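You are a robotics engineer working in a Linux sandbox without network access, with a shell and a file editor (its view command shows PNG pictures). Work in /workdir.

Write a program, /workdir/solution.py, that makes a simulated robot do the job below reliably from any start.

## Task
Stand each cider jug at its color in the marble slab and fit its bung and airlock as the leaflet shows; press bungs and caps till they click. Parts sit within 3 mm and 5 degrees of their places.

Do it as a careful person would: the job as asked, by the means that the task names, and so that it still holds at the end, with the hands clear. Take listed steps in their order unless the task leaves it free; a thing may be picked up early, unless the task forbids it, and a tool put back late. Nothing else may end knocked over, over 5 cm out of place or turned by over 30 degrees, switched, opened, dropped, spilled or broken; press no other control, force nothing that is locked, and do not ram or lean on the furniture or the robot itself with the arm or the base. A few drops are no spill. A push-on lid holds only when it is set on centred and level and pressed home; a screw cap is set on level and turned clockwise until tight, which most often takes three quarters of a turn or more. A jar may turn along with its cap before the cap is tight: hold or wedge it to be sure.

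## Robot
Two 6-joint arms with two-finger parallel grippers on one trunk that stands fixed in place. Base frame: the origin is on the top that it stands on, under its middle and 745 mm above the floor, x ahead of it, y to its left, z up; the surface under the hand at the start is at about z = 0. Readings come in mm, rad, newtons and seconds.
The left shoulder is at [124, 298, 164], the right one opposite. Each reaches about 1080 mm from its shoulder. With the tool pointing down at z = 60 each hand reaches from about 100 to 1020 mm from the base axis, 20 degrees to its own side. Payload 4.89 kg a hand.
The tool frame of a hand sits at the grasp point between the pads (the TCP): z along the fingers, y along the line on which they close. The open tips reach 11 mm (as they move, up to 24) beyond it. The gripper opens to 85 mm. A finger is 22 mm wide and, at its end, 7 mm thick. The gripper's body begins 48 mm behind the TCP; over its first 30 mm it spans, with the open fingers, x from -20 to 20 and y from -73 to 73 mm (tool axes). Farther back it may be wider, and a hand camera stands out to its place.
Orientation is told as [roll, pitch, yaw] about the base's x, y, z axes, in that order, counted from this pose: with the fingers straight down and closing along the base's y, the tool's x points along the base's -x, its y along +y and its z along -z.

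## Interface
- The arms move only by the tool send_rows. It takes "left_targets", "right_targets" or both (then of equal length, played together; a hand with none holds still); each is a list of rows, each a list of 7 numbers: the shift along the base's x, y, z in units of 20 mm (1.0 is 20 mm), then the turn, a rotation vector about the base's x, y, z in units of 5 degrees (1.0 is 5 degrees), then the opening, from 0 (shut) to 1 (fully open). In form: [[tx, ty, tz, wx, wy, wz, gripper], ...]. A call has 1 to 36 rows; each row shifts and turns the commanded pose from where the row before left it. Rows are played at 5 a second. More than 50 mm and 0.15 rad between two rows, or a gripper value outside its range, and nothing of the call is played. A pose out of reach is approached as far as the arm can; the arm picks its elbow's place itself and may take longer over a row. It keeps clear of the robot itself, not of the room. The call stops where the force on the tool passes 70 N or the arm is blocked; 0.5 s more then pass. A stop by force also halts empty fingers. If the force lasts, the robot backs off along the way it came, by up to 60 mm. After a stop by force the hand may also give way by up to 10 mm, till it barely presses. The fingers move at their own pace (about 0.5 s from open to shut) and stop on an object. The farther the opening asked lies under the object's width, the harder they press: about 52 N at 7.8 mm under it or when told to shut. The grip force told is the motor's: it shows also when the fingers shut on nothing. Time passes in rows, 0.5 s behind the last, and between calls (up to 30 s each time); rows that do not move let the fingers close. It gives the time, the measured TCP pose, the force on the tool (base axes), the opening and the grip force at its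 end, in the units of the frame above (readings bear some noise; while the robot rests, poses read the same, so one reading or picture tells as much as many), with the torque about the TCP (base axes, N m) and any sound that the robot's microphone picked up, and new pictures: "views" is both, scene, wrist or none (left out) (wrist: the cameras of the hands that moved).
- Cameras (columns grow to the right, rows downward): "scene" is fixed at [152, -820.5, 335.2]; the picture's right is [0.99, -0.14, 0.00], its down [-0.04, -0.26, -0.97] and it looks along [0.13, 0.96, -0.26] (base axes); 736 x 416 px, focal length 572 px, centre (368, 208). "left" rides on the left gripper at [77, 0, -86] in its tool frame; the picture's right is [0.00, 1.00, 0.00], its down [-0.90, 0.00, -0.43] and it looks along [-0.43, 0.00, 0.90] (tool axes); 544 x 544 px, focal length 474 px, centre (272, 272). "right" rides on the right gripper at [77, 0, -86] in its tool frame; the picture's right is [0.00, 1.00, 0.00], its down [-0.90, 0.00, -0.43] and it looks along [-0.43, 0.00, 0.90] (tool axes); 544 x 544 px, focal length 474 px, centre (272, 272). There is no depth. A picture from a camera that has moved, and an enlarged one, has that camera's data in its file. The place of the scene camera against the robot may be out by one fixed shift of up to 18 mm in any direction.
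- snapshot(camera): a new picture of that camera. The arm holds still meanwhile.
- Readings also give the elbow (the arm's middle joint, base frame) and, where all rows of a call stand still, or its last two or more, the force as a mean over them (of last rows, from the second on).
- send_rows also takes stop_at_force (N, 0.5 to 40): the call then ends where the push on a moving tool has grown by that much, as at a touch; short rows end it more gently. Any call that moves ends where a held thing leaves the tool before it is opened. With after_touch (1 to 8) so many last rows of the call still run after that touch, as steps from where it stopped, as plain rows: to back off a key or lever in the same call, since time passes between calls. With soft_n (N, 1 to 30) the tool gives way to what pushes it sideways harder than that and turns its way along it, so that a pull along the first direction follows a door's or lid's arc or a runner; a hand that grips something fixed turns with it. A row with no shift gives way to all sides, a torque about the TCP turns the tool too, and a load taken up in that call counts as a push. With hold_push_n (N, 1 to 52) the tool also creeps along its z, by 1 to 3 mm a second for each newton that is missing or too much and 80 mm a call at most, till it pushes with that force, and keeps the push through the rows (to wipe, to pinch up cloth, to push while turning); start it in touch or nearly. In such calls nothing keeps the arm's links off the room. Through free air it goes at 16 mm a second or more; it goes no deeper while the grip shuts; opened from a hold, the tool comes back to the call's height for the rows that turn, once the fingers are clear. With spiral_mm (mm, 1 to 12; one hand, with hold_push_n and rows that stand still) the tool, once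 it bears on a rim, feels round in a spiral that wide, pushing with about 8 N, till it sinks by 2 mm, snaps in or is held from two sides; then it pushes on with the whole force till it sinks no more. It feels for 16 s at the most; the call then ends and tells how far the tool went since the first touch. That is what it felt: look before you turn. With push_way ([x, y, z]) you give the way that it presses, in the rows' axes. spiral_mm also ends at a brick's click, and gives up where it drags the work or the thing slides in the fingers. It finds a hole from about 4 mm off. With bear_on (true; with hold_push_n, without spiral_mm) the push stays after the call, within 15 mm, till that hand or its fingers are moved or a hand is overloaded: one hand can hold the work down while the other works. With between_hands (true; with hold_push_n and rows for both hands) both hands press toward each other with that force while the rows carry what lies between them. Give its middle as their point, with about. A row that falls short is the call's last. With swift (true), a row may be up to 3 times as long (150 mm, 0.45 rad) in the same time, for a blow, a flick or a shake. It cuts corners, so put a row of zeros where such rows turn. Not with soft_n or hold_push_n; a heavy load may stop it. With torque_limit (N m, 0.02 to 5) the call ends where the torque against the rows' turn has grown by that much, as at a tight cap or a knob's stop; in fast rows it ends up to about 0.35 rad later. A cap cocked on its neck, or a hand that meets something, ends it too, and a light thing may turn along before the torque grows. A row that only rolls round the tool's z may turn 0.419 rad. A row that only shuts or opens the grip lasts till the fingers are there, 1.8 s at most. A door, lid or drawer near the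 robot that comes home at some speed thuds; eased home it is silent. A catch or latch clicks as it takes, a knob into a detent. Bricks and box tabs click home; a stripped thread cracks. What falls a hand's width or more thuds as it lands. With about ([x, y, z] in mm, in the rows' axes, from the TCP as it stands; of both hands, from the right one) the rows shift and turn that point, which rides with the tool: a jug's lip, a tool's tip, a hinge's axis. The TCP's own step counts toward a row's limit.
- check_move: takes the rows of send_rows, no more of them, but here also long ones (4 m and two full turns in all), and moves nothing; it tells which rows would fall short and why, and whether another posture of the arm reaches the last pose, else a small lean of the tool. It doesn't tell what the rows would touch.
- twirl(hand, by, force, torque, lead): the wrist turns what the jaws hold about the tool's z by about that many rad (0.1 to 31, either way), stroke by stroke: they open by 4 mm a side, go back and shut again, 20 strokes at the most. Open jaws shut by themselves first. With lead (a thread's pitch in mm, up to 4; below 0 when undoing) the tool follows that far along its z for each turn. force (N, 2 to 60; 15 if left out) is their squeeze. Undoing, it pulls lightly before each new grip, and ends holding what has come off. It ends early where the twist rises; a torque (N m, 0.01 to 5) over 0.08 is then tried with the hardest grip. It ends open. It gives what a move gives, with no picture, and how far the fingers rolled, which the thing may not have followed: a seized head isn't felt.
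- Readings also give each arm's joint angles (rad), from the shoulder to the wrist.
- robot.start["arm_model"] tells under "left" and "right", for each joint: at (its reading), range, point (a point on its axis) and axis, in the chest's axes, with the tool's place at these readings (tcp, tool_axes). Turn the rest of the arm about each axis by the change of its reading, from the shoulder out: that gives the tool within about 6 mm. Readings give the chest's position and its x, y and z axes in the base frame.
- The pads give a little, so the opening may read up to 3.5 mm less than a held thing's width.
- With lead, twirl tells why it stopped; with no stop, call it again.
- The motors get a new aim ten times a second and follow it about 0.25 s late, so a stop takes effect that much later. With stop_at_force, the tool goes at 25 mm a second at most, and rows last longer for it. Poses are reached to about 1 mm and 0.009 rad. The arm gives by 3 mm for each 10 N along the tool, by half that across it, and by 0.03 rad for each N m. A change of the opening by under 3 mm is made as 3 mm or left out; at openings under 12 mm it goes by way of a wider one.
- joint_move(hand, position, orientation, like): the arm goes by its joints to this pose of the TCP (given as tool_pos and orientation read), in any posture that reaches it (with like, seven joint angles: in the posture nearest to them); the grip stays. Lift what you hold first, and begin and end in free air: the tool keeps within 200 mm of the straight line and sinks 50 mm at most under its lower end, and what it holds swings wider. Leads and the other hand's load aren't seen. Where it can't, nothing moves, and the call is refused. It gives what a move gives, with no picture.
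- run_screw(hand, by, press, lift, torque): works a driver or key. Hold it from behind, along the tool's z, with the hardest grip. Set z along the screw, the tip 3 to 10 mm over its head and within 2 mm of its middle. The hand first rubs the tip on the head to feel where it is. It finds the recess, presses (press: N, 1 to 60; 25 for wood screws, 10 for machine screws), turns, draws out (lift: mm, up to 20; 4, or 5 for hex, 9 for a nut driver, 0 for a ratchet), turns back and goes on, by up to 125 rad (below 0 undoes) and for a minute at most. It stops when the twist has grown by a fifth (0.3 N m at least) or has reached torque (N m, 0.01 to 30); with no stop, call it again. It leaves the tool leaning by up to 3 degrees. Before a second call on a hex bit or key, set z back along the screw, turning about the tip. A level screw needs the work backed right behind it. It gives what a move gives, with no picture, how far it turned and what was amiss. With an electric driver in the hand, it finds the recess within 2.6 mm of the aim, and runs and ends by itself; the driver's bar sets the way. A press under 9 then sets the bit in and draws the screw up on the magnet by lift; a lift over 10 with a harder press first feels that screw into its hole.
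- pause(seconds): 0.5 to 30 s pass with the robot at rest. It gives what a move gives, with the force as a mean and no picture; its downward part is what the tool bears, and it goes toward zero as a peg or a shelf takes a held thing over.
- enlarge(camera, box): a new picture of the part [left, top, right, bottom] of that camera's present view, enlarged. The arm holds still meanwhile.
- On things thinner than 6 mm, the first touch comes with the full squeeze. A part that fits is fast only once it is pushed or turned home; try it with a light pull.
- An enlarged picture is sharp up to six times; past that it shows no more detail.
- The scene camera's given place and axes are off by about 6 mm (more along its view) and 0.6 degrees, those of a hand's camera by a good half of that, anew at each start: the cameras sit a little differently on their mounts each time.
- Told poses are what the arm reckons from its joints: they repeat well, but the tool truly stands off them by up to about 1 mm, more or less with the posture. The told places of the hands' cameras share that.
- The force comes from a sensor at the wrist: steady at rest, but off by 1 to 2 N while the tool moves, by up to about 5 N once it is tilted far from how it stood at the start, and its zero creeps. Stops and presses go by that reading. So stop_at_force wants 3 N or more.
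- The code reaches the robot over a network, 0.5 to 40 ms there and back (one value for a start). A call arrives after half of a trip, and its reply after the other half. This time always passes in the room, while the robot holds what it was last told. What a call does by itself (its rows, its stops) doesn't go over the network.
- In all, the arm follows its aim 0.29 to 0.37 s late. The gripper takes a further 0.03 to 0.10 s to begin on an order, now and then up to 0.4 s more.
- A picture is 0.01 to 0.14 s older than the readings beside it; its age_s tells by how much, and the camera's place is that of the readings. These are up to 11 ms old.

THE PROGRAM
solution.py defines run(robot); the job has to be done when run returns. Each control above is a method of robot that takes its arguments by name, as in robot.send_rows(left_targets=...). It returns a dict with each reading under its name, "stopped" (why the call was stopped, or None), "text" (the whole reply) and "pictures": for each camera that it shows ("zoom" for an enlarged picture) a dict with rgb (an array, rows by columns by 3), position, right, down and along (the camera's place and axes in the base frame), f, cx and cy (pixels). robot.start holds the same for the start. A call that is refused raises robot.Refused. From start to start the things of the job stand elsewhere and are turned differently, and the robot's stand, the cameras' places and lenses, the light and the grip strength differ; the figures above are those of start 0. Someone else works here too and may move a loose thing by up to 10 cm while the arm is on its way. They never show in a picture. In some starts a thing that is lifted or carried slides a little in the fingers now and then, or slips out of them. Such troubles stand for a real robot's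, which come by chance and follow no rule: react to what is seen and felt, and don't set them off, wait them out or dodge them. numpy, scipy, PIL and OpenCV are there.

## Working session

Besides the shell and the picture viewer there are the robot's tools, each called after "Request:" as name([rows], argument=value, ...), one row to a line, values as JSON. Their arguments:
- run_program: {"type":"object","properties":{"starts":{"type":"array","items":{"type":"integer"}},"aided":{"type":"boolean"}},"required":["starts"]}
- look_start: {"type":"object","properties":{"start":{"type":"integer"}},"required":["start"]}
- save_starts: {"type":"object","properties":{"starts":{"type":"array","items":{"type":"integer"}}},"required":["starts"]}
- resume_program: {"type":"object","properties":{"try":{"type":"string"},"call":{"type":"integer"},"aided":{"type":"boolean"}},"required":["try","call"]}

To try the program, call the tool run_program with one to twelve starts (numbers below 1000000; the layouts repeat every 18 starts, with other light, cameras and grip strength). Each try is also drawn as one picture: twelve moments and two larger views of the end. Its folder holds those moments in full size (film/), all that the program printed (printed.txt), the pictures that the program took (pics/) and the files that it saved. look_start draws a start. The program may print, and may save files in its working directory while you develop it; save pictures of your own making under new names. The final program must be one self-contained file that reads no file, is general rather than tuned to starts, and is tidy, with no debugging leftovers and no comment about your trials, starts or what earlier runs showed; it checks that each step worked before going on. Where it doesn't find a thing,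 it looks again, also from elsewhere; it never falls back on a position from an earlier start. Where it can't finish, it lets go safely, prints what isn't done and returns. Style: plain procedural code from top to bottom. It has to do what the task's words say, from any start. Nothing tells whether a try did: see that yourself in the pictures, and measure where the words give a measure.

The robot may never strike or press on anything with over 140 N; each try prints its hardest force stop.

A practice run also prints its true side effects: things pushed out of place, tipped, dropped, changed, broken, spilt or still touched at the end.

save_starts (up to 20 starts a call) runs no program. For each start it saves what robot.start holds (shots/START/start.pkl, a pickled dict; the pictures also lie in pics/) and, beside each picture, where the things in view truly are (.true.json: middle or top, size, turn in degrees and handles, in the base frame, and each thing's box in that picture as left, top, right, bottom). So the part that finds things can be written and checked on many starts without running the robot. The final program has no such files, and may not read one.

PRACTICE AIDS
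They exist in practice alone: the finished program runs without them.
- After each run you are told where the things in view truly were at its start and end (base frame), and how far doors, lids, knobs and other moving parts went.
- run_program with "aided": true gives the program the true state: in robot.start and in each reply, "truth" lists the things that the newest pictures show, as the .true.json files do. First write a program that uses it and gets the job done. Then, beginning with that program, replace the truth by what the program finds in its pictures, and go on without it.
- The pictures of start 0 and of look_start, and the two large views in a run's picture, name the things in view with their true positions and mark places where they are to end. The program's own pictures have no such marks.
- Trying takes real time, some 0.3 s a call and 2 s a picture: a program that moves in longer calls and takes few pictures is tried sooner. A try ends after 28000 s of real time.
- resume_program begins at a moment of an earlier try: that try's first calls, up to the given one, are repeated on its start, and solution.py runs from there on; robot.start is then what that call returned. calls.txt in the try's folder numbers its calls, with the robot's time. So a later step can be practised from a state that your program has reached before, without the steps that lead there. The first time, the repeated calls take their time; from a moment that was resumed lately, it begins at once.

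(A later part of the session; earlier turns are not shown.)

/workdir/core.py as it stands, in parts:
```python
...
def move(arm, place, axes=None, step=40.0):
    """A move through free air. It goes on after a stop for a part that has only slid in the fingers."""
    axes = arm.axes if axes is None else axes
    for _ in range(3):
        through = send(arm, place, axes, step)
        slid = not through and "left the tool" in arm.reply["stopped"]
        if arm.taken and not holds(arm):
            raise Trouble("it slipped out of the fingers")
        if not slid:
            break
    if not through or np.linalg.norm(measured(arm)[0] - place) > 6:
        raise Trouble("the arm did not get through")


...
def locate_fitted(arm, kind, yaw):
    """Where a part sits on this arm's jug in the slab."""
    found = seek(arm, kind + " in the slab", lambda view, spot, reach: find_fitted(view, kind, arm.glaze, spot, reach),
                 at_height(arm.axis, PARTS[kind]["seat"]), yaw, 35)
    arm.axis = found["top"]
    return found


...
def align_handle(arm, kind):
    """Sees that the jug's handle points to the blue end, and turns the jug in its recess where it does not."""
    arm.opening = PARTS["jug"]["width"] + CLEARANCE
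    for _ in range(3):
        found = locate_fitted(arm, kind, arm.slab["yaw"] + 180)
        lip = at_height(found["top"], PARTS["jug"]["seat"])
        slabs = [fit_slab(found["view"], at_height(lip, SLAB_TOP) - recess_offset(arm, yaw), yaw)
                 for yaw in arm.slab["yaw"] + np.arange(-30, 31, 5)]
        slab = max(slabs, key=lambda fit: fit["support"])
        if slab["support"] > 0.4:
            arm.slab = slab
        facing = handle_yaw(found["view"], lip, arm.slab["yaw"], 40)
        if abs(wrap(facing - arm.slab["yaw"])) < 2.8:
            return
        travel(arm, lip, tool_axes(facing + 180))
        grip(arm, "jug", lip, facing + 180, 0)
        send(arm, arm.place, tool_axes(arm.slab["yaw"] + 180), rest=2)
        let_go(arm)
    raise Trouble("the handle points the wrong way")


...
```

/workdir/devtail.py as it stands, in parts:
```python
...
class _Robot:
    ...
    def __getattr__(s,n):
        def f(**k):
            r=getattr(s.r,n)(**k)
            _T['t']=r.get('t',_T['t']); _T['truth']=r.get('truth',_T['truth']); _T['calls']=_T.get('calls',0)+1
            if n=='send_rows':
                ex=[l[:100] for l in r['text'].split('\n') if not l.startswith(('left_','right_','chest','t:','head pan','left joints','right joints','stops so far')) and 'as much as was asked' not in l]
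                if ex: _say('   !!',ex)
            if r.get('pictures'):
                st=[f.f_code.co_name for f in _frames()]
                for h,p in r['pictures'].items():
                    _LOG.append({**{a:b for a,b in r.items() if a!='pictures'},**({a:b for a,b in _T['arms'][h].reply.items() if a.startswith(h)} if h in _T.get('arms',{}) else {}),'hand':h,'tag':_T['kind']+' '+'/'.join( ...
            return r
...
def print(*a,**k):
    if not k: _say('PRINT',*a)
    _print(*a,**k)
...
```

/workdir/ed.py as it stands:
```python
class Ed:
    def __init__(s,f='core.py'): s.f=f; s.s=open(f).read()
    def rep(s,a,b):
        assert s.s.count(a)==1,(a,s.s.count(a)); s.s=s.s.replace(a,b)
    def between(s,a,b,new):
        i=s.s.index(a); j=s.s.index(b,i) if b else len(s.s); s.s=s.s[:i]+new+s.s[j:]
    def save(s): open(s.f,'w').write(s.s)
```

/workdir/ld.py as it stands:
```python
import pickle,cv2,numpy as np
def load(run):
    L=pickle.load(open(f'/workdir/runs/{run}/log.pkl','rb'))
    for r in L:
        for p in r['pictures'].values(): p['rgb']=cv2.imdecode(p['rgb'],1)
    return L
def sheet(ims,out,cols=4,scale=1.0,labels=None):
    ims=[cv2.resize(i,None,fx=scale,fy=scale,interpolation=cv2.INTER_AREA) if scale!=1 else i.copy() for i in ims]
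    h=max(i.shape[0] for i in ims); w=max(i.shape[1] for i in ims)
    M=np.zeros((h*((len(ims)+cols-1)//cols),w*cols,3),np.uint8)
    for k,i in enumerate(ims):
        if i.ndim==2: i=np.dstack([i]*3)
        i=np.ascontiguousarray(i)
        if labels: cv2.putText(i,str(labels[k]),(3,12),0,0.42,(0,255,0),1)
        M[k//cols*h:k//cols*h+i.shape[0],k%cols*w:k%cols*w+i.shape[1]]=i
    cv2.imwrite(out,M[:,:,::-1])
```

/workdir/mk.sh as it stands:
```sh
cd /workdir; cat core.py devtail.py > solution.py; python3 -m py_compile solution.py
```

```bash
cd /workdir && cat > by.py <<'E'
import glob,pickle,sys,numpy as np,re
for d in sorted(sum([glob.glob('runs/'+a+'*') for a in sys.argv[1:]],[])):
    L=pickle.load(open(d+'/log.pkl','rb'))
    T=open(d+'/out.txt').read()
    for h in('left','right'):
        row=[]
        for r in L:
            if r['hand']==h and (r['tag'].startswith('bung') or r['tag']=='cap locate_seat'):
                p=np.array(r[h+'_tool_pos']); b=[t for t in r['truth'] if 'bung' in t['name']]
                if not b: continue
                t=min(b,key=lambda t:np.hypot(*(np.array(t['centre'][:2])-p[:2])))
                j=[t for t in r['truth'] if ('blue' if h=='left' else 'brown')+' stoneware' in t['name']]
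                tag=r['tag'].split('/')[-1].split()[-1]
                if tag in('take','locate_seat','measure_hold') and r['tag'][0]=='b': row.append(f"{tag[:4]} {(t['yaw']-np.degrees(r[h+'_orientation'][2])+45+45)%90-45:+.0f}")
                elif tag!='locate_part' and j: row.append(f"{tag[:5]} {t['yaw']-j[0]['yaw']:+.0f}")
        blk=T.split(f'===== {h} bung')[1].split('=====')[0]
        print(d[5:],h[0],' '.join(row),re.findall(r'guard 9 \w+ off (\[.*?\]) F (\[.*?\])',blk),re.findall(r' w ([\d.]+)',blk))
E
python3 by.py 026 032 | sed "s/[']//g" | cut -c1-150
```

```text
026_start18 l take +0 loca +0 meas +0 align +0 locat +0 [([0.5, -0.4, 13.8], [0.7, -0.9, -2.6])] [25.5]
026_start18 r take -1 loca -0 meas -0 align +0 locat +0 [([0.2, 0.7, 13.0], [0.3, 0.1, -0.2])] [25.3]
026_start19 l take -0 loca -1 meas -1 align +0 locat +0 [([0.1, -0.1, 12.3], [-0.2, -0.2, -5.3])] [25.6]
026_start19 r take -1 loca -1 meas -1 align +0 locat +0 [([0.1, 0.6, 8.2], [0.4, 0.7, -4.0])] [25.6]
026_start20 l take -0 loca -6 meas -6 align -5 locat -5 [([0.0, -0.2, 11.6], [-0.1, 0.0, -5.4])] [25.2]
026_start20 r take -0 loca -0 meas -0 align +1 locat +1 [([0.6, -0.6, 10.2], [0.1, 0.2, 0.7])] [25.5]
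026_start23 l take +1 loca +1 meas +1 align +0 locat +0 [([0.2, -0.4, 11.3], [0.2, -0.6, -5.3])] [25.7]
026_start23 r take -0 loca -6 meas -6 align -7 locat -6 [([0.5, -0.4, 12.9], [-0.4, -0.4, -0.4])] [25.7]
026_start24 l take +0 loca +1 meas +1 align +0 locat +0 [([0.1, -0.6, 12.4], [0.6, 0.2, -4.9])] [25.8]
026_start24 r take -0 loca -1 meas -0 align +0 locat +0 [([0.6, 0.4, 12.5], [0.4, 0.1, -4.1])] [25.8]
026_start25 l take +0 loca +11 meas +11 align +8 locat +7 [([0.0, -0.3, 16.1], [0.4, -1.0, -1.2])] [24.8]
026_start25 r take -1 loca -1 meas -1 align +0 locat +0 [([0.8, -0.4, 14.0], [0.4, 1.4, -0.7])] [24.8]
026_start27 l take -1 loca -0 meas -0 align -1 locat -1 [([-0.8, 0.2, 14.0], [0.6, 0.2, -0.2])] [25.5]
026_start27 r take -0 loca -0 meas -0 align +0 locat +0 [([0.5, -0.2, 9.1], [0.7, 0.4, -0.7])] [25.5]
026_start28 l take -0 loca -0 meas -0 align +0 locat +0 [([0.2, 1.1, 12.8], [0.5, 0.0, -1.3])] [25.0]
026_start28 r take -1 loca -0 meas -0 align +1 locat +1 [([-0.4, 0.3, 13.4], [0.0, 0.6, -0.7])] [25.3]
026_start30 l take -0 loca +0 meas -0 align -1 locat -1 [([0.4, -0.2, 8.6], [0.4, -0.3, -1.5])] [25.3]
026_start30 r take -1 loca -1 meas -1 align -1 locat -1 [([0.3, -0.5, 13.7], [0.7, 0.4, -1.4])] [25.3]
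026_start34 l take -0 loca +0 meas +0 align +0 locat +0 [([0.8, 0.3, 9.6], [-1.0, -0.3, -0.9])] [25.5]
026_start34 r take -1 loca -1 meas -1 align +0 locat +0 [([0.5, 0.4, 11.4], [-0.3, 1.0, -2.1])] [25.5]
032_start21 l take -0 loca -1 bung +0 align +0 locat +0 [([0.4, -0.3, 8.1], [0.5, -0.4, -0.3])] [25.9]
032_start21 r take -0 loca -1 bung +0 align +0 locat +0 [([0.6, -0.5, 11.7], [-0.3, 0.9, -3.8])] [25.9]
032_start22 l take +0 loca -0 bung -1 align +0 locat +0 [([-0.2, 0.5, 12.6], [-0.7, 0.0, -2.5])] [25.2]
032_start22 r take -0 loca -0 bung -1 align -1 locat -1 [([-0.0, 0.1, 12.9], [-0.5, 0.9, -2.1])] [24.8]
032_start26 l take +0 loca +0 bung +0 align +0 locat +0 [([0.2, 0.0, 8.6], [0.8, -0.4, -1.8])] [24.8]
032_start26 r take -1 loca -1 bung +0 align -1 locat -1 [([-0.1, 0.3, 14.2], [-0.4, 0.8, 0.1])] [24.8]
032_start29 l take -0 loca -0 bung -1 align -1 locat -1 [([0.2, -0.0, 12.6], [0.1, -0.4, -1.1])] [25.2]
032_start29 r take -0 loca -1 bung -1 align -1 locat -1 [([-0.8, 0.6, 12.9], [-0.2, 0.3, -1.4])] [25.5]
032_start31 l take +0 loca -0 bung -1 align -1 locat -1 [([-0.2, 0.4, 13.6], [-0.5, 0.1, -0.1])] [24.7]
032_start31 r take +0 loca -0 bung +0 align +0 locat +0 [([0.5, 0.4, 14.2], [0.2, -0.2, -0.4])] [24.7]
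032_start32 l take -0 loca -1 bung +0 align +0 locat +0 [([0.4, 0.5, 12.0], [0.2, -0.5, -6.1])] [25.7]
032_start32 r take -0 loca -0 bung -1 align +0 locat +0 [([0.7, 0.4, 8.3], [0.3, -0.1, -1.2])] [25.7]
032_start33 l take -1 loca -0 bung +0 align +0 locat +0 [([-0.1, 0.2, 11.0], [-0.3, 0.0, -5.6])] [25.5]
032_start33 r take -0 loca -0 bung -1 align -1 locat -1 [([0.0, -0.1, 8.6], [-0.1, 0.5, -0.8])] [25.5]
032_start35 l take -0 loca -0 bung -1 align -1 locat -1 [([0.4, -0.1, 13.6], [0.7, -0.7, -0.6])] [25.2]
032_start35 r take -0 loca -1 bung -5 align -5 [([-0.1, -0.0, 9.0], [0.1, -0.2, -0.8])] [25.2]
032_start42 l take -1 loca -1 bung -1 align -1 locat -1 [([0.1, 0.1, 12.8], [0.5, 0.2, -3.9])] [25.2]
032_start42 r take -0 loca +0 bung +0 align +0 locat +0 [([0.2, 0.2, 13.9], [0.1, 0.3, -0.6])] [25.2]
032_start47 l take -1 loca -1 bung -1 align -1 locat -1 [([0.2, -0.2, 13.3], [0.5, -0.3, -3.3])] [25.3]
032_start47 r take -0 loca -11 bung -10 align -7 locat -6 [([-0.0, -0.2, 15.5], [0.4, 0.3, -1.6])] [24.9]
```

```bash
cd /workdir && python3 - <<'E'
import pickle
L=pickle.load(open('runs/033_start36/log.pkl','rb'))
print([(i,r['call'],r['tag']) for i,r in enumerate(L) if r['tag'].startswith('bung')][:8])
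E
cat > solution.py <<'E'
import cv2
def run(robot):
    r=robot.enlarge(camera='left',box=[202,290,342,430])
    cv2.imwrite('zoom.png',r['pictures']['zoom']['rgb'][:,:,::-1])
E
```

```text
[(32, 139, 'bung take/locate_part'), (33, 142, 'bung take/locate_part'), (34, 147, 'bung take'), (35, 155, 'bung locate_seat'), (36, 158, 'bung '), (37, 166, 'bung locate_seat'), (38, 169, 'bung '), (39, 177, 'bung locate_seat')]
```

Request:
resume_program(try="033_start36", call=158)

```text
start 36: the program ran to its end; ended at 184 s after 1 calls; force stops 0; side effects: cider bung is still touched; picture: runs/034_start36/film.png
truly, at the start (base frame, mm): marble jug slab middle [269.0, 53.0, 9.0], turned -85.0 degrees; brown stoneware jug middle [370.0, -196.0, 83.0], turned -55.0 degrees; airlock chamber middle [270.0, -172.0, 55.0], turned -90.0 degrees; airlock float middle [370.0, -300.0, 31.0], turned -90.0 degrees; blue stoneware jug middle [367.0, 395.0, 83.0], turned -50.0 degrees; airlock chamber middle [265.0, 410.0, 55.0], turned -85.0 degrees; airlock float middle [375.0, 291.0, 31.0], turned -85.0 degrees; rubber bung middle [270.0, -235.0, 46.0], turned -90.0 degrees; airlock cap middle [275.0, -308.0, 18.0], turned -90.0 degrees; rubber bung middle [270.0, 348.0, 46.0], turned -85.0 degrees; airlock cap middle [281.0, 275.0, 18.0], turned -85.0 degrees; airlock leaflet middle [608.0, 93.0, 133.0], turned -86.0 degrees; blue jug board middle [326.0, 347.0, 24.0], turned -85.0 degrees; brown jug board middle [325.0, -240.0, 24.0], turned -90.0 degrees
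truly, at the end (base frame, mm): marble jug slab middle [269.0, 53.0, 9.0], turned -85.0 degrees; brown stoneware jug middle [263.0, 106.0, 77.0], turned -87.0 degrees; airlock float middle [370.0, -300.0, 31.0], turned -90.0 degrees; blue stoneware jug middle [272.0, -4.0, 77.0], turned -87.0 degrees; airlock float middle [375.0, 291.0, 31.0], turned -85.0 degrees; rubber bung middle [270.0, -235.0, 46.0], turned -90.0 degrees; airlock cap middle [275.0, -308.0, 18.0], turned -90.0 degrees; rubber bung middle [272.0, -4.0, 194.0], turned -46.0 degrees; small green t-shirt middle [317.0, -526.0, 32.0], its own corners (two of the hem, then the upper outer ends) [[241.0, -531.0, 2.0], [311.0, -523.0, 1.0], [370.0, -620.0, 1.0], [264.0, -456.0, 1.0]], the middle of its top edge [409.0, -552.0, 2.0], 20% lying open; brown jug board middle [325.0, -240.0, 24.0], turned -90.0 degrees; airlock leaflet middle [608.0, 93.0, 133.0], turned -86.0 degrees; blue jug board middle [326.0, 347.0, 24.0], turned -85.0 degrees
```

View /workdir/runs/034_start36/zoom.png

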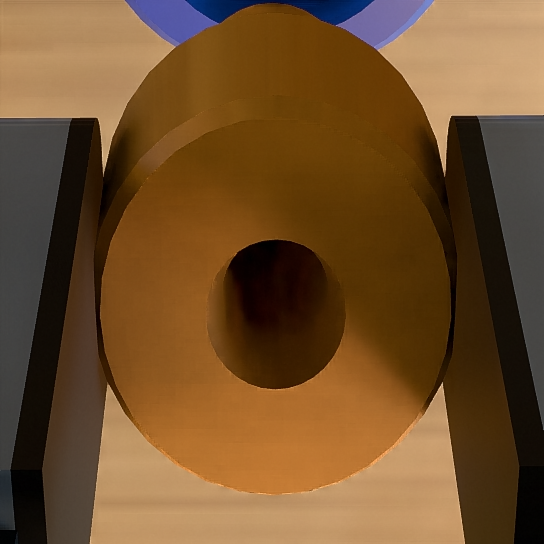

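```bash
cd /workdir && python3 - <<'E'
from ed import Ed
e=Ed()
e.rep('''    for _ in range(3):
        found = locate_fitted(arm, kind, arm.slab["yaw"] + 180)''','''    for allowed in (2.0, 2.5, 3.0, 3.5):
        found = locate_fitted(arm, kind, arm.slab["yaw"] + 180)''')
e.rep('''arm.slab["yaw"])) < 2.8:''','''arm.slab["yaw"])) < allowed:''')
e.save()
d=Ed('devtail.py')
d.rep("""{'place_part':'check_fitted'}.get(x,x) for x in st[::-1] if (x!='place_part' or not {'take','set_in'}&set(st)) and x in('calibrate','survey','locate_part','take','locate_seat','measure_hold',""",
"""{'place_part':'check_fitted','set_in':'measure_hold'}.get(x,x) for x in st[::-1] if (x!='place_part' or not {'take','set_in'}&set(st)) and (x!='set_in' or 'locate_seat' not in st) and x in('calibrate','survey','locate_part','take','locate_seat','set_in',""")
d.save()
E
./mk.sh
```

```text
(no output)
```

Request:
run_program(starts=[37,38,39,41,43,44,45,46,48,49,50,51], aided=true)

```text
start 37: the program ran to its end; ended at 444 s after 377 calls; force stops 0; side effects: none; picture: runs/035_start37/film.png
truly, at the start (base frame, mm): marble jug slab middle [328.0, 62.0, 9.0], turned -65.0 degrees; brown stoneware jug middle [370.0, -196.0, 83.0], turned -55.0 degrees; airlock chamber middle [270.0, -172.0, 55.0], turned -90.0 degrees; airlock float middle [370.0, -300.0, 31.0], turned -90.0 degrees; blue stoneware jug middle [374.0, 387.0, 83.0], turned -57.0 degrees; airlock chamber middle [274.0, 414.0, 55.0], turned -92.0 degrees; airlock float middle [370.0, 282.0, 31.0], turned -92.0 degrees; rubber bung middle [270.0, -235.0, 46.0], turned -90.0 degrees; airlock cap middle [275.0, -308.0, 18.0], turned -90.0 degrees; rubber bung middle [272.0, 351.0, 46.0], turned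 -92.0 degrees; airlock cap middle [274.0, 278.0, 18.0], turned -92.0 degrees; airlock leaflet middle [591.0, 9.0, 133.0], turned -99.0 degrees; blue jug board middle [327.0, 344.0, 24.0], turned -92.0 degrees; brown jug board middle [325.0, -240.0, 24.0], turned -90.0 degrees
truly, at the end (base frame, mm): marble jug slab middle [328.0, 62.0, 9.0], turned -65.0 degrees; brown stoneware jug middle [305.0, 110.0, 77.0], turned -65.0 degrees; airlock chamber middle [305.0, 111.0, 167.0], turned -65.0 degrees; blue stoneware jug middle [351.0, 11.0, 77.0], turned -65.0 degrees; airlock chamber middle [351.0, 12.0, 167.0], turned -66.0 degrees; airlock float middle [313.0, 334.0, 31.0], turned -90.0 degrees; rubber bung middle [305.0, 111.0, 146.0], turned -65.0 degrees; airlock cap middle [305.0, 111.0, 205.0], turned -65.0 degrees; rubber bung middle [351.0, 12.0, 146.0], turned -65.0 degrees; airlock cap middle [274.0, 278.0, 18.0], turned -92.0 degrees; small green t-shirt middle [317.0, -526.0, 32.0], its own corners (two of the hem, then the upper outer ends) [[241.0, -531.0, 2.0], [311.0, -523.0, 1.0], [370.0, -620.0, 1.0], [264.0, -456.0, 1.0]], the middle of its top edge [409.0, -552.0, 2.0], 20% lying open; blue jug board middle [327.0, 344.0, 24.0], turned -92.0 degrees; brown jug board middle [325.0, -240.0, 24.0], turned -90.0 degrees
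left arm, place part float - it is no longer where it was seen
left arm, place part float - the fingers met something on the way down
left arm, place part float - the fingers met something on the way down
left arm, place part float - the fingers met something on the way down
Not done: blue float, blue cap

start 38: the program ran to its end; ended at 490 s after 410 calls; force stops 0; side effects: none; picture: runs/035_start38/film.png
truly, at the start (base frame, mm): marble jug slab middle [270.0, 65.0, 9.0], turned -80.0 degrees; brown stoneware jug middle [375.0, -194.0, 83.0], turned -57.0 degrees; airlock chamber middle [276.0, -166.0, 55.0], turned -92.0 degrees; airlock float middle [370.0, -298.0, 31.0], turned -92.0 degrees; blue stoneware jug middle [362.0, 389.0, 83.0], turned -54.0 degrees; airlock chamber middle [261.0, 410.0, 55.0], turned -89.0 degrees; airlock float middle [364.0, 284.0, 31.0], turned -89.0 degrees; rubber bung middle [273.0, -229.0, 46.0], turned -92.0 degrees; airlock cap middle [275.0, -302.0, 18.0], turned -92.0 degrees; rubber bung middle [263.0, 347.0, 46.0], turned -89.0 degrees; airlock cap middle [269.0, 274.0, 18.0], turned -89.0 degrees; airlock leaflet middle [608.0, -68.0, 133.0], turned -89.0 degrees; blue jug board middle [318.0, 343.0, 24.0], turned -89.0 degrees; brown jug board middle [328.0, -236.0, 24.0], turned -92.0 degrees
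truly, at the end (base frame, mm): marble jug slab middle [270.0, 65.0, 9.0], turned -80.0 degrees; brown stoneware jug middle [261.0, 118.0, 77.0], turned -79.0 degrees; airlock chamber middle [261.0, 119.0, 167.0], turned -80.0 degrees; airlock float middle [261.0, 120.0, 182.0], turned -80.0 degrees; blue stoneware jug middle [280.0, 9.0, 77.0], turned -80.0 degrees; airlock chamber middle [280.0, 10.0, 167.0], turned -80.0 degrees; airlock float middle [281.0, 10.0, 182.0], turned -83.0 degrees; rubber bung middle [261.0, 119.0, 146.0], turned -80.0 degrees; airlock cap middle [261.0, 119.0, 205.0], turned -22.0 degrees; rubber bung middle [280.0, 10.0, 146.0], turned -80.0 degrees; airlock cap middle [280.0, 10.0, 205.0], turned -80.0 degrees; small green t-shirt middle [317.0, -526.0, 32.0], its own corners (two of the hem, then the upper outer ends) [[241.0, -531.0, 2.0], [311.0, -523.0, 1.0], [370.0, -620.0, 1.0], [264.0, -456.0, 1.0]], the middle of its top edge [409.0, -552.0, 2.0], 20% lying open; blue jug board middle [318.0, 344.0, 24.0], turned -89.0 degrees; brown jug board middle [328.0, -236.0, 24.0], turned -92.0 degrees
right arm, place part cap - it slipped out of the fingers
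Both jugs stand in the slab with bungs and airlocks fitted.

start 39: the program ran to its end; ended at 486 s after 503 calls; force stops 0; side effects: none; picture: runs/035_start39/film.png
truly, at the start (base frame, mm): marble jug slab middle [315.0, 88.0, 9.0], turned -79.0 degrees; brown stoneware jug middle [366.0, -191.0, 83.0], turned -51.0 degrees; airlock chamber middle [264.0, -174.0, 55.0], turned -86.0 degrees; airlock float middle [373.0, -296.0, 31.0], turned -86.0 degrees; blue stoneware jug middle [367.0, 418.0, 83.0], turned -52.0 degrees; airlock chamber middle [265.0, 437.0, 55.0], turned -87.0 degrees; airlock float middle [371.0, 314.0, 31.0], turned -87.0 degrees; rubber bung middle [269.0, -237.0, 46.0], turned -86.0 degrees; airlock cap middle [278.0, -310.0, 18.0], turned -86.0 degrees; rubber bung middle [268.0, 374.0, 46.0], turned -87.0 degrees; airlock cap middle [277.0, 301.0, 18.0], turned -87.0 degrees; airlock leaflet middle [586.0, 59.0, 133.0], turned -101.0 degrees; blue jug board middle [324.0, 372.0, 24.0], turned -87.0 degrees; brown jug board middle [324.0, -239.0, 24.0], turned -86.0 degrees
truly, at the end (base frame, mm): marble jug slab middle [315.0, 88.0, 9.0], turned -79.0 degrees; brown stoneware jug middle [304.0, 141.0, 77.0], turned -79.0 degrees; airlock chamber middle [304.0, 143.0, 167.0], turned -77.0 degrees; blue stoneware jug middle [325.0, 34.0, 77.0], turned -79.0 degrees; airlock chamber middle [325.0, 35.0, 167.0], turned -79.0 degrees; airlock float middle [325.0, 34.0, 182.0], turned -78.0 degrees; rubber bung middle [304.0, 142.0, 146.0], turned -85.0 degrees; airlock cap middle [304.0, 143.0, 205.0], turned -79.0 degrees; rubber bung middle [324.0, 35.0, 146.0], turned -74.0 degrees; airlock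 cap middle [277.0, 301.0, 18.0], turned -87.0 degrees; small green t-shirt middle [317.0, -526.0, 32.0], its own corners (two of the hem, then the upper outer ends) [[241.0, -531.0, 2.0], [311.0, -523.0, 1.0], [370.0, -620.0, 1.0], [264.0, -456.0, 1.0]], the middle of its top edge [409.0, -552.0, 2.0], 20% lying open; blue jug board middle [324.0, 372.0, 24.0], turned -87.0 degrees; brown jug board middle [324.0, -239.0, 24.0], turned -86.0 degrees
left arm, place part cap - the cap is not to be seen
left arm, place part cap - the cap is not to be seen
left arm, place part cap - the cap is not to be seen
left arm, place part cap - the cap is not to be seen
Not done: blue cap

start 41: the program ran to its end; ended at 515 s after 502 calls; force stops 0; side effects: none; picture: runs/035_start41/film.png
truly, at the start (base frame, mm): marble jug slab middle [269.0, 123.0, 9.0], turned -83.0 degrees; brown stoneware jug middle [370.0, -146.0, 83.0], turned -55.0 degrees; airlock chamber middle [270.0, -122.0, 55.0], turned -90.0 degrees; airlock float middle [370.0, -250.0, 31.0], turned -90.0 degrees; blue stoneware jug middle [379.0, 441.0, 83.0], turned -63.0 degrees; airlock chamber middle [283.0, 479.0, 55.0], turned -98.0 degrees; airlock float middle [363.0, 338.0, 31.0], turned -98.0 degrees; rubber bung middle [270.0, -185.0, 46.0], turned -90.0 degrees; airlock cap middle [275.0, -258.0, 18.0], turned -90.0 degrees; rubber bung middle [274.0, 417.0, 46.0], turned -98.0 degrees; airlock cap middle [268.0, 344.0, 18.0], turned -98.0 degrees; airlock leaflet middle [606.0, 112.0, 133.0], turned -86.0 degrees; blue jug board middle [328.0, 404.0, 24.0], turned -98.0 degrees; brown jug board middle [325.0, -190.0, 24.0], turned -90.0 degrees
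truly, at the end (base frame, mm): marble jug slab middle [269.0, 123.0, 9.0], turned -83.0 degrees; brown stoneware jug middle [263.0, 176.0, 77.0], turned -82.0 degrees; airlock chamber middle [263.0, 177.0, 167.0], turned -83.0 degrees; airlock float middle [263.0, 177.0, 182.0], turned -85.0 degrees; blue stoneware jug middle [275.0, 68.0, 77.0], turned -83.0 degrees; airlock chamber middle [275.0, 68.0, 168.0], turned -83.0 degrees; airlock float middle [276.0, 67.0, 182.0], turned -84.0 degrees; rubber bung middle [262.0, 177.0, 146.0], turned -89.0 degrees; airlock cap middle [263.0, 177.0, 205.0], turned -84.0 degrees; rubber bung middle [275.0, 68.0, 147.0], turned -90.0 degrees; airlock cap middle [268.0, 344.0, 18.0], turned -98.0 degrees; small green t-shirt middle [317.0, -476.0, 32.0], its own corners (two of the hem, then the upper outer ends) [[241.0, -481.0, 2.0], [311.0, -473.0, 1.0], [370.0, -570.0, 1.0], [264.0, -406.0, 1.0]], the middle of its top edge [409.0, -502.0, 2.0], 20% lying open; blue jug board middle [328.0, 404.0, 24.0], turned -98.0 degrees
left arm, place part cap - the cap is not to be seen
left arm, place part cap - the cap is not to be seen
left arm, place part cap - the cap is not to be seen
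left arm, place part cap - the cap is not to be seen
Not done: blue cap

start 43: the program ran to its end; ended at 467 s after 405 calls; force stops 0; side effects: none; picture: runs/035_start43/film.png
truly, at the start (base frame, mm): marble jug slab middle [279.0, 100.0, 9.0], turned -66.0 degrees; brown stoneware jug middle [370.0, -146.0, 83.0], turned -55.0 degrees; airlock chamber middle [270.0, -122.0, 55.0], turned -90.0 degrees; airlock float middle [370.0, -250.0, 31.0], turned -90.0 degrees; blue stoneware jug middle [368.0, 443.0, 83.0], turned -54.0 degrees; airlock float middle [369.0, 339.0, 31.0], turned -89.0 degrees; rubber bung middle [270.0, -185.0, 46.0], turned -90.0 degrees; airlock cap middle [275.0, -258.0, 18.0], turned -90.0 degrees; airlock cap middle [274.0, 329.0, 18.0], turned -89.0 degrees; airlock leaflet middle [588.0, 3.0, 133.0], turned -97.0 degrees; brown jug board middle [325.0, -190.0, 24.0], turned -90.0 degrees
truly, at the end (base frame, mm): marble jug slab middle [279.0, 100.0, 9.0], turned -66.0 degrees; brown stoneware jug middle [257.0, 150.0, 77.0], turned -65.0 degrees; airlock chamber middle [258.0, 151.0, 167.0], turned -66.0 degrees; airlock float middle [258.0, 151.0, 182.0], turned -66.0 degrees; blue stoneware jug middle [303.0, 50.0, 77.0], turned -67.0 degrees; airlock chamber middle [304.0, 51.0, 167.0], turned -66.0 degrees; airlock float middle [304.0, 50.0, 182.0], turned -66.0 degrees; rubber bung middle [257.0, 150.0, 146.0], turned -66.0 degrees; airlock cap middle [258.0, 151.0, 205.0], turned -66.0 degrees; rubber bung middle [303.0, 51.0, 146.0], turned -62.0 degrees; airlock cap middle [304.0, 51.0, 205.0], turned -67.0 degrees; small green t-shirt middle [317.0, -476.0, 32.0], its own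 corners (two of the hem, then the upper outer ends) [[241.0, -481.0, 2.0], [311.0, -473.0, 1.0], [370.0, -570.0, 1.0], [264.0, -406.0, 1.0]], the middle of its top edge [409.0, -502.0, 2.0], 20% lying open; blue jug board middle [323.0, 398.0, 24.0], turned -89.0 degrees
Both jugs stand in the slab with bungs and airlocks fitted.

start 44: the program ran to its end; ended at 488 s after 415 calls; force stops 0; side effects: none; picture: runs/035_start44/film.png
truly, at the start (base frame, mm): marble jug slab middle [297.0, 77.0, 9.0], turned -87.0 degrees; brown stoneware jug middle [370.0, -196.0, 83.0], turned -55.0 degrees; airlock chamber middle [270.0, -172.0, 55.0], turned -90.0 degrees; airlock float middle [370.0, -300.0, 31.0], turned -90.0 degrees; blue stoneware jug middle [364.0, 413.0, 83.0], turned -57.0 degrees; airlock float middle [359.0, 309.0, 31.0], turned -92.0 degrees; rubber bung middle [270.0, -235.0, 46.0], turned -90.0 degrees; airlock cap middle [275.0, -308.0, 18.0], turned -90.0 degrees; rubber bung middle [262.0, 377.0, 46.0], turned -92.0 degrees; airlock cap middle [264.0, 304.0, 18.0], turned -92.0 degrees; airlock leaflet middle [581.0, 76.0, 133.0], turned -100.0 degrees; brown jug board middle [325.0, -240.0, 24.0], turned -90.0 degrees; blue jug board middle [317.0, 370.0, 24.0], turned -92.0 degrees
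truly, at the end (base frame, mm): marble jug slab middle [297.0, 77.0, 9.0], turned -87.0 degrees; brown stoneware jug middle [294.0, 131.0, 77.0], turned -87.0 degrees; airlock chamber middle [294.0, 132.0, 167.0], turned -87.0 degrees; airlock float middle [294.0, 133.0, 182.0], turned -88.0 degrees; blue stoneware jug middle [300.0, 22.0, 77.0], turned -86.0 degrees; airlock chamber middle [300.0, 23.0, 167.0], turned -87.0 degrees; airlock float middle [300.0, 23.0, 182.0], turned -87.0 degrees; rubber bung middle [294.0, 132.0, 146.0], turned -87.0 degrees; airlock cap middle [294.0, 132.0, 205.0], turned -87.0 degrees; rubber bung middle [300.0, 23.0, 146.0], turned -80.0 degrees; airlock cap middle [300.0, 23.0, 205.0], turned -87.0 degrees; small green t-shirt middle [317.0, -526.0, 32.0], its own corners (two of the hem, then the upper outer ends) [[241.0, -531.0, 2.0], [311.0, -523.0, 1.0], [370.0, -620.0, 1.0], [264.0, -456.0, 1.0]], the middle of its top edge [409.0, -552.0, 2.0], 20% lying open; blue jug board middle [317.0, 371.0, 24.0], turned -92.0 degrees; brown jug board middle [325.0, -240.0, 24.0], turned -90.0 degrees
right arm, place part float - it is no longer where it was seen
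Both jugs stand in the slab with bungs and airlocks fitted.

start 45: the program ran to its end; ended at 534 s after 433 calls; force stops 0; side effects: none; picture: runs/035_start45/film.png
truly, at the start (base frame, mm): marble jug slab middle [337.0, 189.0, 9.0], turned -94.0 degrees; brown stoneware jug middle [368.0, -47.0, 83.0], turned -55.0 degrees; airlock chamber middle [267.0, -23.0, 55.0], turned -90.0 degrees; airlock float middle [367.0, -151.0, 31.0], turned -90.0 degrees; blue stoneware jug middle [363.0, 535.0, 83.0], turned -50.0 degrees; airlock chamber middle [261.0, 549.0, 55.0], turned -85.0 degrees; airlock float middle [372.0, 431.0, 31.0], turned -85.0 degrees; rubber bung middle [267.0, -86.0, 46.0], turned -90.0 degrees; airlock cap middle [272.0, -159.0, 18.0], turned -90.0 degrees; rubber bung middle [267.0, 486.0, 46.0], turned -85.0 degrees; airlock cap middle [278.0, 414.0, 18.0], turned -85.0 degrees; blue jug board middle [322.0, 486.0, 24.0], turned -85.0 degrees; brown jug board middle [322.0, -91.0, 24.0], turned -90.0 degrees; airlock leaflet middle [591.0, 203.0, 133.0], turned -81.0 degrees
truly, at the end (base frame, mm): marble jug slab middle [337.0, 189.0, 9.0], turned -94.0 degrees; brown stoneware jug middle [341.0, 245.0, 77.0], turned -94.0 degrees; airlock chamber middle [341.0, 246.0, 167.0], turned -94.0 degrees; airlock float middle [341.0, 246.0, 182.0], turned -95.0 degrees; blue stoneware jug middle [334.0, 133.0, 77.0], turned -93.0 degrees; airlock chamber middle [334.0, 134.0, 167.0], turned -94.0 degrees; airlock float middle [335.0, 134.0, 182.0], turned -94.0 degrees; rubber bung middle [341.0, 245.0, 146.0], turned -94.0 degrees; airlock cap middle [341.0, 246.0, 205.0], turned -95.0 degrees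; rubber bung middle [334.0, 134.0, 146.0], turned -93.0 degrees; airlock cap middle [334.0, 134.0, 205.0], turned -95.0 degrees; blue jug board middle [322.0, 486.0, 24.0], turned -85.0 degrees; small green t-shirt middle [317.0, -376.0, 32.0], its own corners (two of the hem, then the upper outer ends) [[241.0, -381.0, 2.0], [311.0, -373.0, 1.0], [370.0, -470.0, 1.0], [264.0, -306.0, 1.0]], the middle of its top edge [409.0, -402.0, 2.0], 20% lying open
left arm, place part float - it is no longer where it was seen
Both jugs stand in the slab with bungs and airlocks fitted.

start 46: the program ran to its end; ended at 472 s after 396 calls; force stops 0; side effects: none; picture: runs/035_start46/film.png
truly, at the start (base frame, mm): marble jug slab middle [330.0, 99.0, 9.0], turned -92.0 degrees; brown stoneware jug middle [376.0, -147.0, 83.0], turned -58.0 degrees; airlock chamber middle [277.0, -119.0, 55.0], turned -93.0 degrees; airlock float middle [371.0, -251.0, 31.0], turned -93.0 degrees; blue stoneware jug middle [367.0, 453.0, 83.0], turned -61.0 degrees; airlock float middle [356.0, 349.0, 31.0], turned -96.0 degrees; rubber bung middle [274.0, -182.0, 46.0], turned -93.0 degrees; airlock cap middle [276.0, -255.0, 18.0], turned -93.0 degrees; airlock cap middle [260.0, 351.0, 18.0], turned -96.0 degrees; airlock leaflet middle [589.0, 124.0, 133.0], turned -98.0 degrees; brown jug board middle [329.0, -190.0, 24.0], turned -93.0 degrees
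truly, at the end (base frame, mm): marble jug slab middle [330.0, 99.0, 9.0], turned -92.0 degrees; brown stoneware jug middle [332.0, 153.0, 77.0], turned -92.0 degrees; airlock chamber middle [332.0, 154.0, 167.0], turned -93.0 degrees; airlock float middle [331.0, 154.0, 182.0], turned -91.0 degrees; blue stoneware jug middle [330.0, 44.0, 77.0], turned -92.0 degrees; airlock chamber middle [330.0, 44.0, 167.0], turned -92.0 degrees; airlock float middle [330.0, 44.0, 182.0], turned -92.0 degrees; rubber bung middle [332.0, 154.0, 146.0], turned -92.0 degrees; airlock cap middle [332.0, 154.0, 205.0], turned -92.0 degrees; rubber bung middle [330.0, 44.0, 146.0], turned -92.0 degrees; airlock cap middle [330.0, 44.0, 205.0], turned -93.0 degrees; small green t-shirt middle [317.0, -476.0, 32.0], its own corners (two of the hem, then the upper outer ends) [[241.0, -481.0, 2.0], [311.0, -473.0, 1.0], [370.0, -570.0, 1.0], [264.0, -406.0, 1.0]], the middle of its top edge [409.0, -502.0, 2.0], 20% lying open; blue jug board middle [317.0, 414.0, 24.0], turned -96.0 degrees
Both jugs stand in the slab with bungs and airlocks fitted.

start 48: the program ran to its end; ended at 476 s after 395 calls; force stops 0; side effects: none; picture: runs/035_start48/film.png
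truly, at the start (base frame, mm): marble jug slab middle [293.0, 94.0, 9.0], turned -106.0 degrees; brown stoneware jug middle [370.0, -146.0, 83.0], turned -55.0 degrees; airlock chamber middle [270.0, -122.0, 55.0], turned -90.0 degrees; airlock float middle [370.0, -250.0, 31.0], turned -90.0 degrees; blue stoneware jug middle [367.0, 439.0, 83.0], turned -66.0 degrees; airlock chamber middle [273.0, 482.0, 55.0], turned -101.0 degrees; airlock float middle [347.0, 337.0, 31.0], turned -101.0 degrees; rubber bung middle [270.0, -185.0, 46.0], turned -90.0 degrees; airlock cap middle [275.0, -258.0, 18.0], turned -90.0 degrees; rubber bung middle [261.0, 420.0, 46.0], turned -101.0 degrees; airlock cap middle [252.0, 347.0, 18.0], turned -101.0 degrees; airlock leaflet middle [611.0, 120.0, 133.0], turned -91.0 degrees; brown jug board middle [325.0, -190.0, 24.0], turned -90.0 degrees
truly, at the end (base frame, mm): marble jug slab middle [293.0, 94.0, 9.0], turned -106.0 degrees; brown stoneware jug middle [310.0, 146.0, 77.0], turned -107.0 degrees; airlock chamber middle [311.0, 147.0, 167.0], turned -106.0 degrees; airlock float middle [311.0, 147.0, 182.0], turned -106.0 degrees; blue stoneware jug middle [277.0, 42.0, 77.0], turned -106.0 degrees; airlock chamber middle [278.0, 42.0, 167.0], turned -106.0 degrees; airlock float middle [277.0, 43.0, 182.0], turned -106.0 degrees; rubber bung middle [311.0, 147.0, 146.0], turned -107.0 degrees; airlock cap middle [311.0, 147.0, 205.0], turned -107.0 degrees; rubber bung middle [278.0, 42.0, 146.0], turned -106.0 degrees; airlock cap middle [278.0, 42.0, 205.0], turned -107.0 degrees; small green t-shirt middle [317.0, -476.0, 32.0], its own corners (two of the hem, then the upper outer ends) [[241.0, -481.0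, 2.0], [311.0, -473.0, 1.0], [370.0, -570.0, 1.0], [264.0, -406.0, 1.0]], the middle of its top edge [409.0, -502.0, 2.0], 20% lying open; blue jug board middle [313.0, 404.0, 24.0], turned -101.0 degrees
Both jugs stand in the slab with bungs and airlocks fitted.

start 49: the program ran to its end; ended at 456 s after 375 calls; force stops 0; side effects: none; picture: runs/035_start49/film.png
truly, at the start (base frame, mm): marble jug slab middle [305.0, 110.0, 9.0], turned -83.0 degrees; brown stoneware jug middle [351.0, -135.0, 83.0], turned -48.0 degrees; airlock chamber middle [248.0, -125.0, 55.0], turned -83.0 degrees; airlock float middle [364.0, -239.0, 31.0], turned -83.0 degrees; blue stoneware jug middle [364.0, 468.0, 83.0], turned -55.0 degrees; airlock chamber middle [264.0, 493.0, 55.0], turned -90.0 degrees; airlock float middle [363.0, 364.0, 31.0], turned -90.0 degrees; rubber bung middle [256.0, -187.0, 46.0], turned -83.0 degrees; airlock cap middle [271.0, -259.0, 18.0], turned -83.0 degrees; rubber bung middle [263.0, 430.0, 46.0], turned -90.0 degrees; airlock cap middle [268.0, 357.0, 18.0], turned -90.0 degrees; airlock leaflet middle [616.0, 140.0, 133.0], turned -92.0 degrees; brown jug board middle [312.0, -185.0, 24.0], turned -83.0 degrees
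truly, at the end (base frame, mm): airlock chamber middle [298.0, 164.0, 167.0], turned -82.0 degrees; airlock float middle [298.0, 164.0, 182.0], turned -82.0 degrees; airlock chamber middle [313.0, 56.0, 167.0], turned -83.0 degrees; airlock float middle [303.0, 427.0, 31.0], turned -90.0 degrees; airlock cap middle [298.0, 164.0, 205.0], turned -83.0 degrees; rubber bung middle [313.0, 56.0, 146.0], turned -83.0 degrees; airlock cap middle [268.0, 357.0, 18.0], turned -90.0 degrees; small green t-shirt middle [317.0, -476.0, 32.0], its own corners (two of the hem, then the upper outer ends) [[241.0, -481.0, 2.0], [311.0, -473.0, 1.0], [370.0, -570.0, 1.0], [264.0, -406.0, 1.0]], the middle of its top edge [409.0, -502.0, 2.0], 20% lying open; blue jug board middle [318.0, 424.0, 24.0], turned -90.0 degrees
left arm, place part float - it is no longer where it was seen
left arm, place part float - the fingers met something on the way down
left arm, place part float - the fingers met something on the way down
left arm, place part float - the fingers met something on the way down
Not done: blue float, blue cap

start 50: the program ran to its end; ended at 492 s after 399 calls; force stops 0; side effects: none; picture: runs/035_start50/film.png
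truly, at the start (base frame, mm): marble jug slab middle [301.0, 43.0, 9.0], turned -115.0 degrees; brown stoneware jug middle [370.0, -196.0, 83.0], turned -55.0 degrees; airlock chamber middle [270.0, -172.0, 55.0], turned -90.0 degrees; airlock float middle [370.0, -300.0, 31.0], turned -90.0 degrees; blue stoneware jug middle [373.0, 383.0, 83.0], turned -54.0 degrees; airlock chamber middle [273.0, 405.0, 55.0], turned -89.0 degrees; airlock float middle [375.0, 278.0, 31.0], turned -89.0 degrees; rubber bung middle [270.0, -235.0, 46.0], turned -90.0 degrees; airlock cap middle [275.0, -308.0, 18.0], turned -90.0 degrees; rubber bung middle [274.0, 342.0, 46.0], turned -89.0 degrees; airlock cap middle [280.0, 269.0, 18.0], turned -89.0 degrees; airlock leaflet middle [597.0, -5.0, 133.0], turned -91.0 degrees; blue jug board middle [329.0, 338.0, 24.0], turned -89.0 degrees; brown jug board middle [325.0, -240.0, 24.0], turned -90.0 degrees
truly, at the end (base frame, mm): marble jug slab middle [301.0, 43.0, 9.0], turned -115.0 degrees; brown stoneware jug middle [324.0, 92.0, 77.0], turned -114.0 degrees; airlock chamber middle [325.0, 93.0, 167.0], turned -114.0 degrees; airlock float middle [326.0, 93.0, 182.0], turned -116.0 degrees; blue stoneware jug middle [278.0, -8.0, 77.0], turned -115.0 degrees; airlock chamber middle [279.0, -8.0, 167.0], turned -114.0 degrees; airlock float middle [280.0, -8.0, 182.0], turned -116.0 degrees; rubber bung middle [325.0, 93.0, 146.0], turned -115.0 degrees; airlock cap middle [325.0, 93.0, 205.0], turned -121.0 degrees; rubber bung middle [279.0, -7.0, 146.0], turned -115.0 degrees; airlock cap middle [279.0, -8.0, 205.0], turned -115.0 degrees; small green t-shirt middle [317.0, -526.0, 32.0], its own corners (two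 of the hem, then the upper outer ends) [[241.0, -531.0, 2.0], [311.0, -523.0, 1.0], [370.0, -620.0, 1.0], [264.0, -456.0, 1.0]], the middle of its top edge [409.0, -552.0, 2.0], 20% lying open; brown jug board middle [325.0, -240.0, 24.0], turned -90.0 degrees
right arm, place part cap - it is no longer where it was seen
Both jugs stand in the slab with bungs and airlocks fitted.

start 51: the program ran to its end; ended at 468 s after 394 calls; force stops 0; side effects: none; picture: runs/035_start51/film.png
truly, at the start (base frame, mm): marble jug slab middle [268.0, 108.0, 9.0], turned -65.0 degrees; brown stoneware jug middle [370.0, -146.0, 83.0], turned -55.0 degrees; airlock chamber middle [270.0, -122.0, 55.0], turned -90.0 degrees; airlock float middle [370.0, -250.0, 31.0], turned -90.0 degrees; blue stoneware jug middle [374.0, 438.0, 83.0], turned -61.0 degrees; airlock chamber middle [277.0, 471.0, 55.0], turned -96.0 degrees; airlock float middle [364.0, 334.0, 31.0], turned -96.0 degrees; rubber bung middle [270.0, -185.0, 46.0], turned -90.0 degrees; airlock cap middle [275.0, -258.0, 18.0], turned -90.0 degrees; rubber bung middle [270.0, 408.0, 46.0], turned -96.0 degrees; airlock cap middle [268.0, 335.0, 18.0], turned -96.0 degrees; airlock leaflet middle [576.0, 8.0, 133.0], turned -98.0 degrees; brown jug board middle [325.0, -190.0, 24.0], turned -90.0 degrees
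truly, at the end (base frame, mm): marble jug slab middle [268.0, 108.0, 9.0], turned -65.0 degrees; brown stoneware jug middle [246.0, 159.0, 77.0], turned -65.0 degrees; airlock chamber middle [245.0, 160.0, 167.0], turned -65.0 degrees; airlock float middle [245.0, 160.0, 182.0], turned -66.0 degrees; blue stoneware jug middle [292.0, 58.0, 77.0], turned -65.0 degrees; airlock chamber middle [292.0, 59.0, 167.0], turned -65.0 degrees; airlock float middle [293.0, 58.0, 182.0], turned -65.0 degrees; rubber bung middle [246.0, 159.0, 146.0], turned -65.0 degrees; airlock cap middle [246.0, 160.0, 205.0], turned -66.0 degrees; rubber bung middle [292.0, 59.0, 146.0], turned -65.0 degrees; airlock cap middle [292.0, 59.0, 205.0], turned -66.0 degrees; small green t-shirt middle [317.0, -476.0, 32.0], its own corners (two of the hem, then the upper outer ends) [[241.0, -481.0, 2.0], [311.0, -473.0, 1.0], [370.0, -570.0, 1.0], [264.0, -406.0, 1.0]], the middle of its top edge [409.0, -502.0, 2.0], 20% lying open; blue jug board middle [325.0, 398.0, 24.0], turned -96.0 degrees
Both jugs stand in the slab with bungs and airlocks fitted.
```

```bash
cd /workdir
for s in 37 49; do grep -A22 "left float" runs/035_start$s/out.txt | cut -c1-130; done; python3 - <<'E'
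from ld import *
ims=[];lab=[]
for run,tag,ks in [('035_start37','float take',[2,3]),('035_start49','float take',[1]),('035_start39','cap take/locate_part',[0,1]),('035_start41','cap take/locate_part',[0])]:
    L=load(run); idx=[i for i,r in enumerate(L) if r['tag']==tag and r['hand']=='left']
    for k in ks: i=idx[min(k,len(idx)-1)]; ims.append(L[i]['pictures']['left']['rgb']); lab.append(f'{run} {i}')
sheet(ims,'/tmp/s.png',3,0.8,lab)
E
```

```text
[301] ===== left float call 258
[303] #53 seek float [370.2, 281.6, 49.0] sup 1.00 err [0.2, -0.4, 0.0] tyaw -92.0 tilt 0 
[303] grasp (np.int64(45), 0) facing -92.0
[310] #54 close [3.3, 0.8, 0.0] sup 0.01 err [60.5, -51.6, 0.0] tyaw -90.0 tilt 0
[310] PRINT left arm, place part float - it is no longer where it was seen
[315] #56 seek float [313.0, 333.8, 49.0] sup 0.82 err [0.0, -0.2, 0.0] tyaw -90.0 tilt 0 
[315] grasp (np.int64(45), 0) facing -92.0
[321] #57 close [0.3, -0.6, 0.0] sup 0.74 err [0.4, -0.8, 0.0] tyaw -90.0 tilt 0
[324]   guard 8 stopped off [-0.4, -0.7, 16.9] F [-1.1, -0.3, 0.8]
[324] PRINT left arm, place part float - the fingers met something on the way down
[328] #58 seek float [313.2, 333.1, 49.0] sup 0.80 err [0.2, -0.9, 0.0] tyaw -90.0 tilt 0 
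[328] grasp (np.int64(135), 0) facing -92.0
[335] #59 close [0.0, -0.1, 0.0] sup 0.79 err [0.2, -1.0, 0.1] tyaw -90.0 tilt 0
[337]   guard 8 stopped off [-0.0, 0.1, 17.8] F [-0.3, -0.1, 2.0]
[337] PRINT left arm, place part float - the fingers met something on the way down
[342] #60 seek float [313.2, 333.4, 49.1] sup 0.83 err [0.2, -0.6, 0.1] tyaw -90.0 tilt 0 
[342] grasp (np.int64(0), 0) facing -92.0
[349] #61 close [-0.1, -0.1, 0.0] sup 0.93 err [0.1, -0.7, 0.1] tyaw -90.0 tilt 0
[352]   guard 8 stopped off [0.2, -0.2, 17.6] F [-0.7, 0.7, 1.0]
[352] PRINT left arm, place part float - the fingers met something on the way down
[358] ===== right float call 307
[361] #63 seek float [369.6, -300.6, 49.0] sup 1.00 err [-0.4, -0.6, 0.0] tyaw -90.0 tilt 0 
[361] grasp (np.int64(45), 0) facing -90.1
[309] ===== left float call 257
[311] #53 seek float [363.2, 364.7, 49.0] sup 0.96 err [0.2, 0.7, -0.0] tyaw -90.0 tilt 0 
[311] grasp (np.int64(45), 0) facing -90.1
[317] #54 close [2.6, -3.8, 0.0] sup 0.02 err [62.8, -66.1, 0.0] tyaw -90.0 tilt 0
[317] PRINT left arm, place part float - it is no longer where it was seen
[324] #56 seek float [302.8, 427.8, 49.0] sup 0.67 err [-0.2, 0.8, -0.0] tyaw -90.0 tilt 0 
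[324] grasp (np.int64(45), 0) facing -90.1
[330] #57 close [-0.1, 0.8, 0.0] sup 0.70 err [-0.4, 1.5, 0.0] tyaw -90.0 tilt 0
[332]   guard 8 stopped off [-0.2, 0.5, 18.1] F [-0.5, -0.1, 0.6]
[332] PRINT left arm, place part float - the fingers met something on the way down
[337] #58 seek float [302.7, 427.8, 49.0] sup 0.71 err [-0.3, 0.8, 0.0] tyaw -90.0 tilt 0 
[337] grasp (np.int64(135), 0) facing -90.1
[343] #59 close [-0.7, 0.2, 0.0] sup 0.69 err [-0.9, 1.0, 0.0] tyaw -90.0 tilt 0
[346]   guard 8 stopped off [0.2, 0.8, 17.7] F [0.7, 0.1, 1.2]
[346] PRINT left arm, place part float - the fingers met something on the way down
[351] #60 seek float [302.6, 428.0, 49.0] sup 0.70 err [-0.4, 1.0, 0.0] tyaw -90.0 tilt 0 
[351] grasp (np.int64(0), 0) facing -90.1
[358] #61 close [0.2, 0.2, -0.0] sup 0.89 err [-0.2, 1.2, 0.0] tyaw -90.0 tilt 0
[361]   guard 8 stopped off [-0.1, 0.4, 18.1] F [-0.1, 0.4, 1.2]
[361] PRINT left arm, place part float - the fingers met something on the way down
[367] ===== right float call 306
[370] #63 seek float [363.7, -239.0, 49.0] sup 1.00 err [-0.3, -0.0, 0.0] tyaw -83.0 tilt 0 
[370] grasp (np.int64(45), 0) facing -82.4
```

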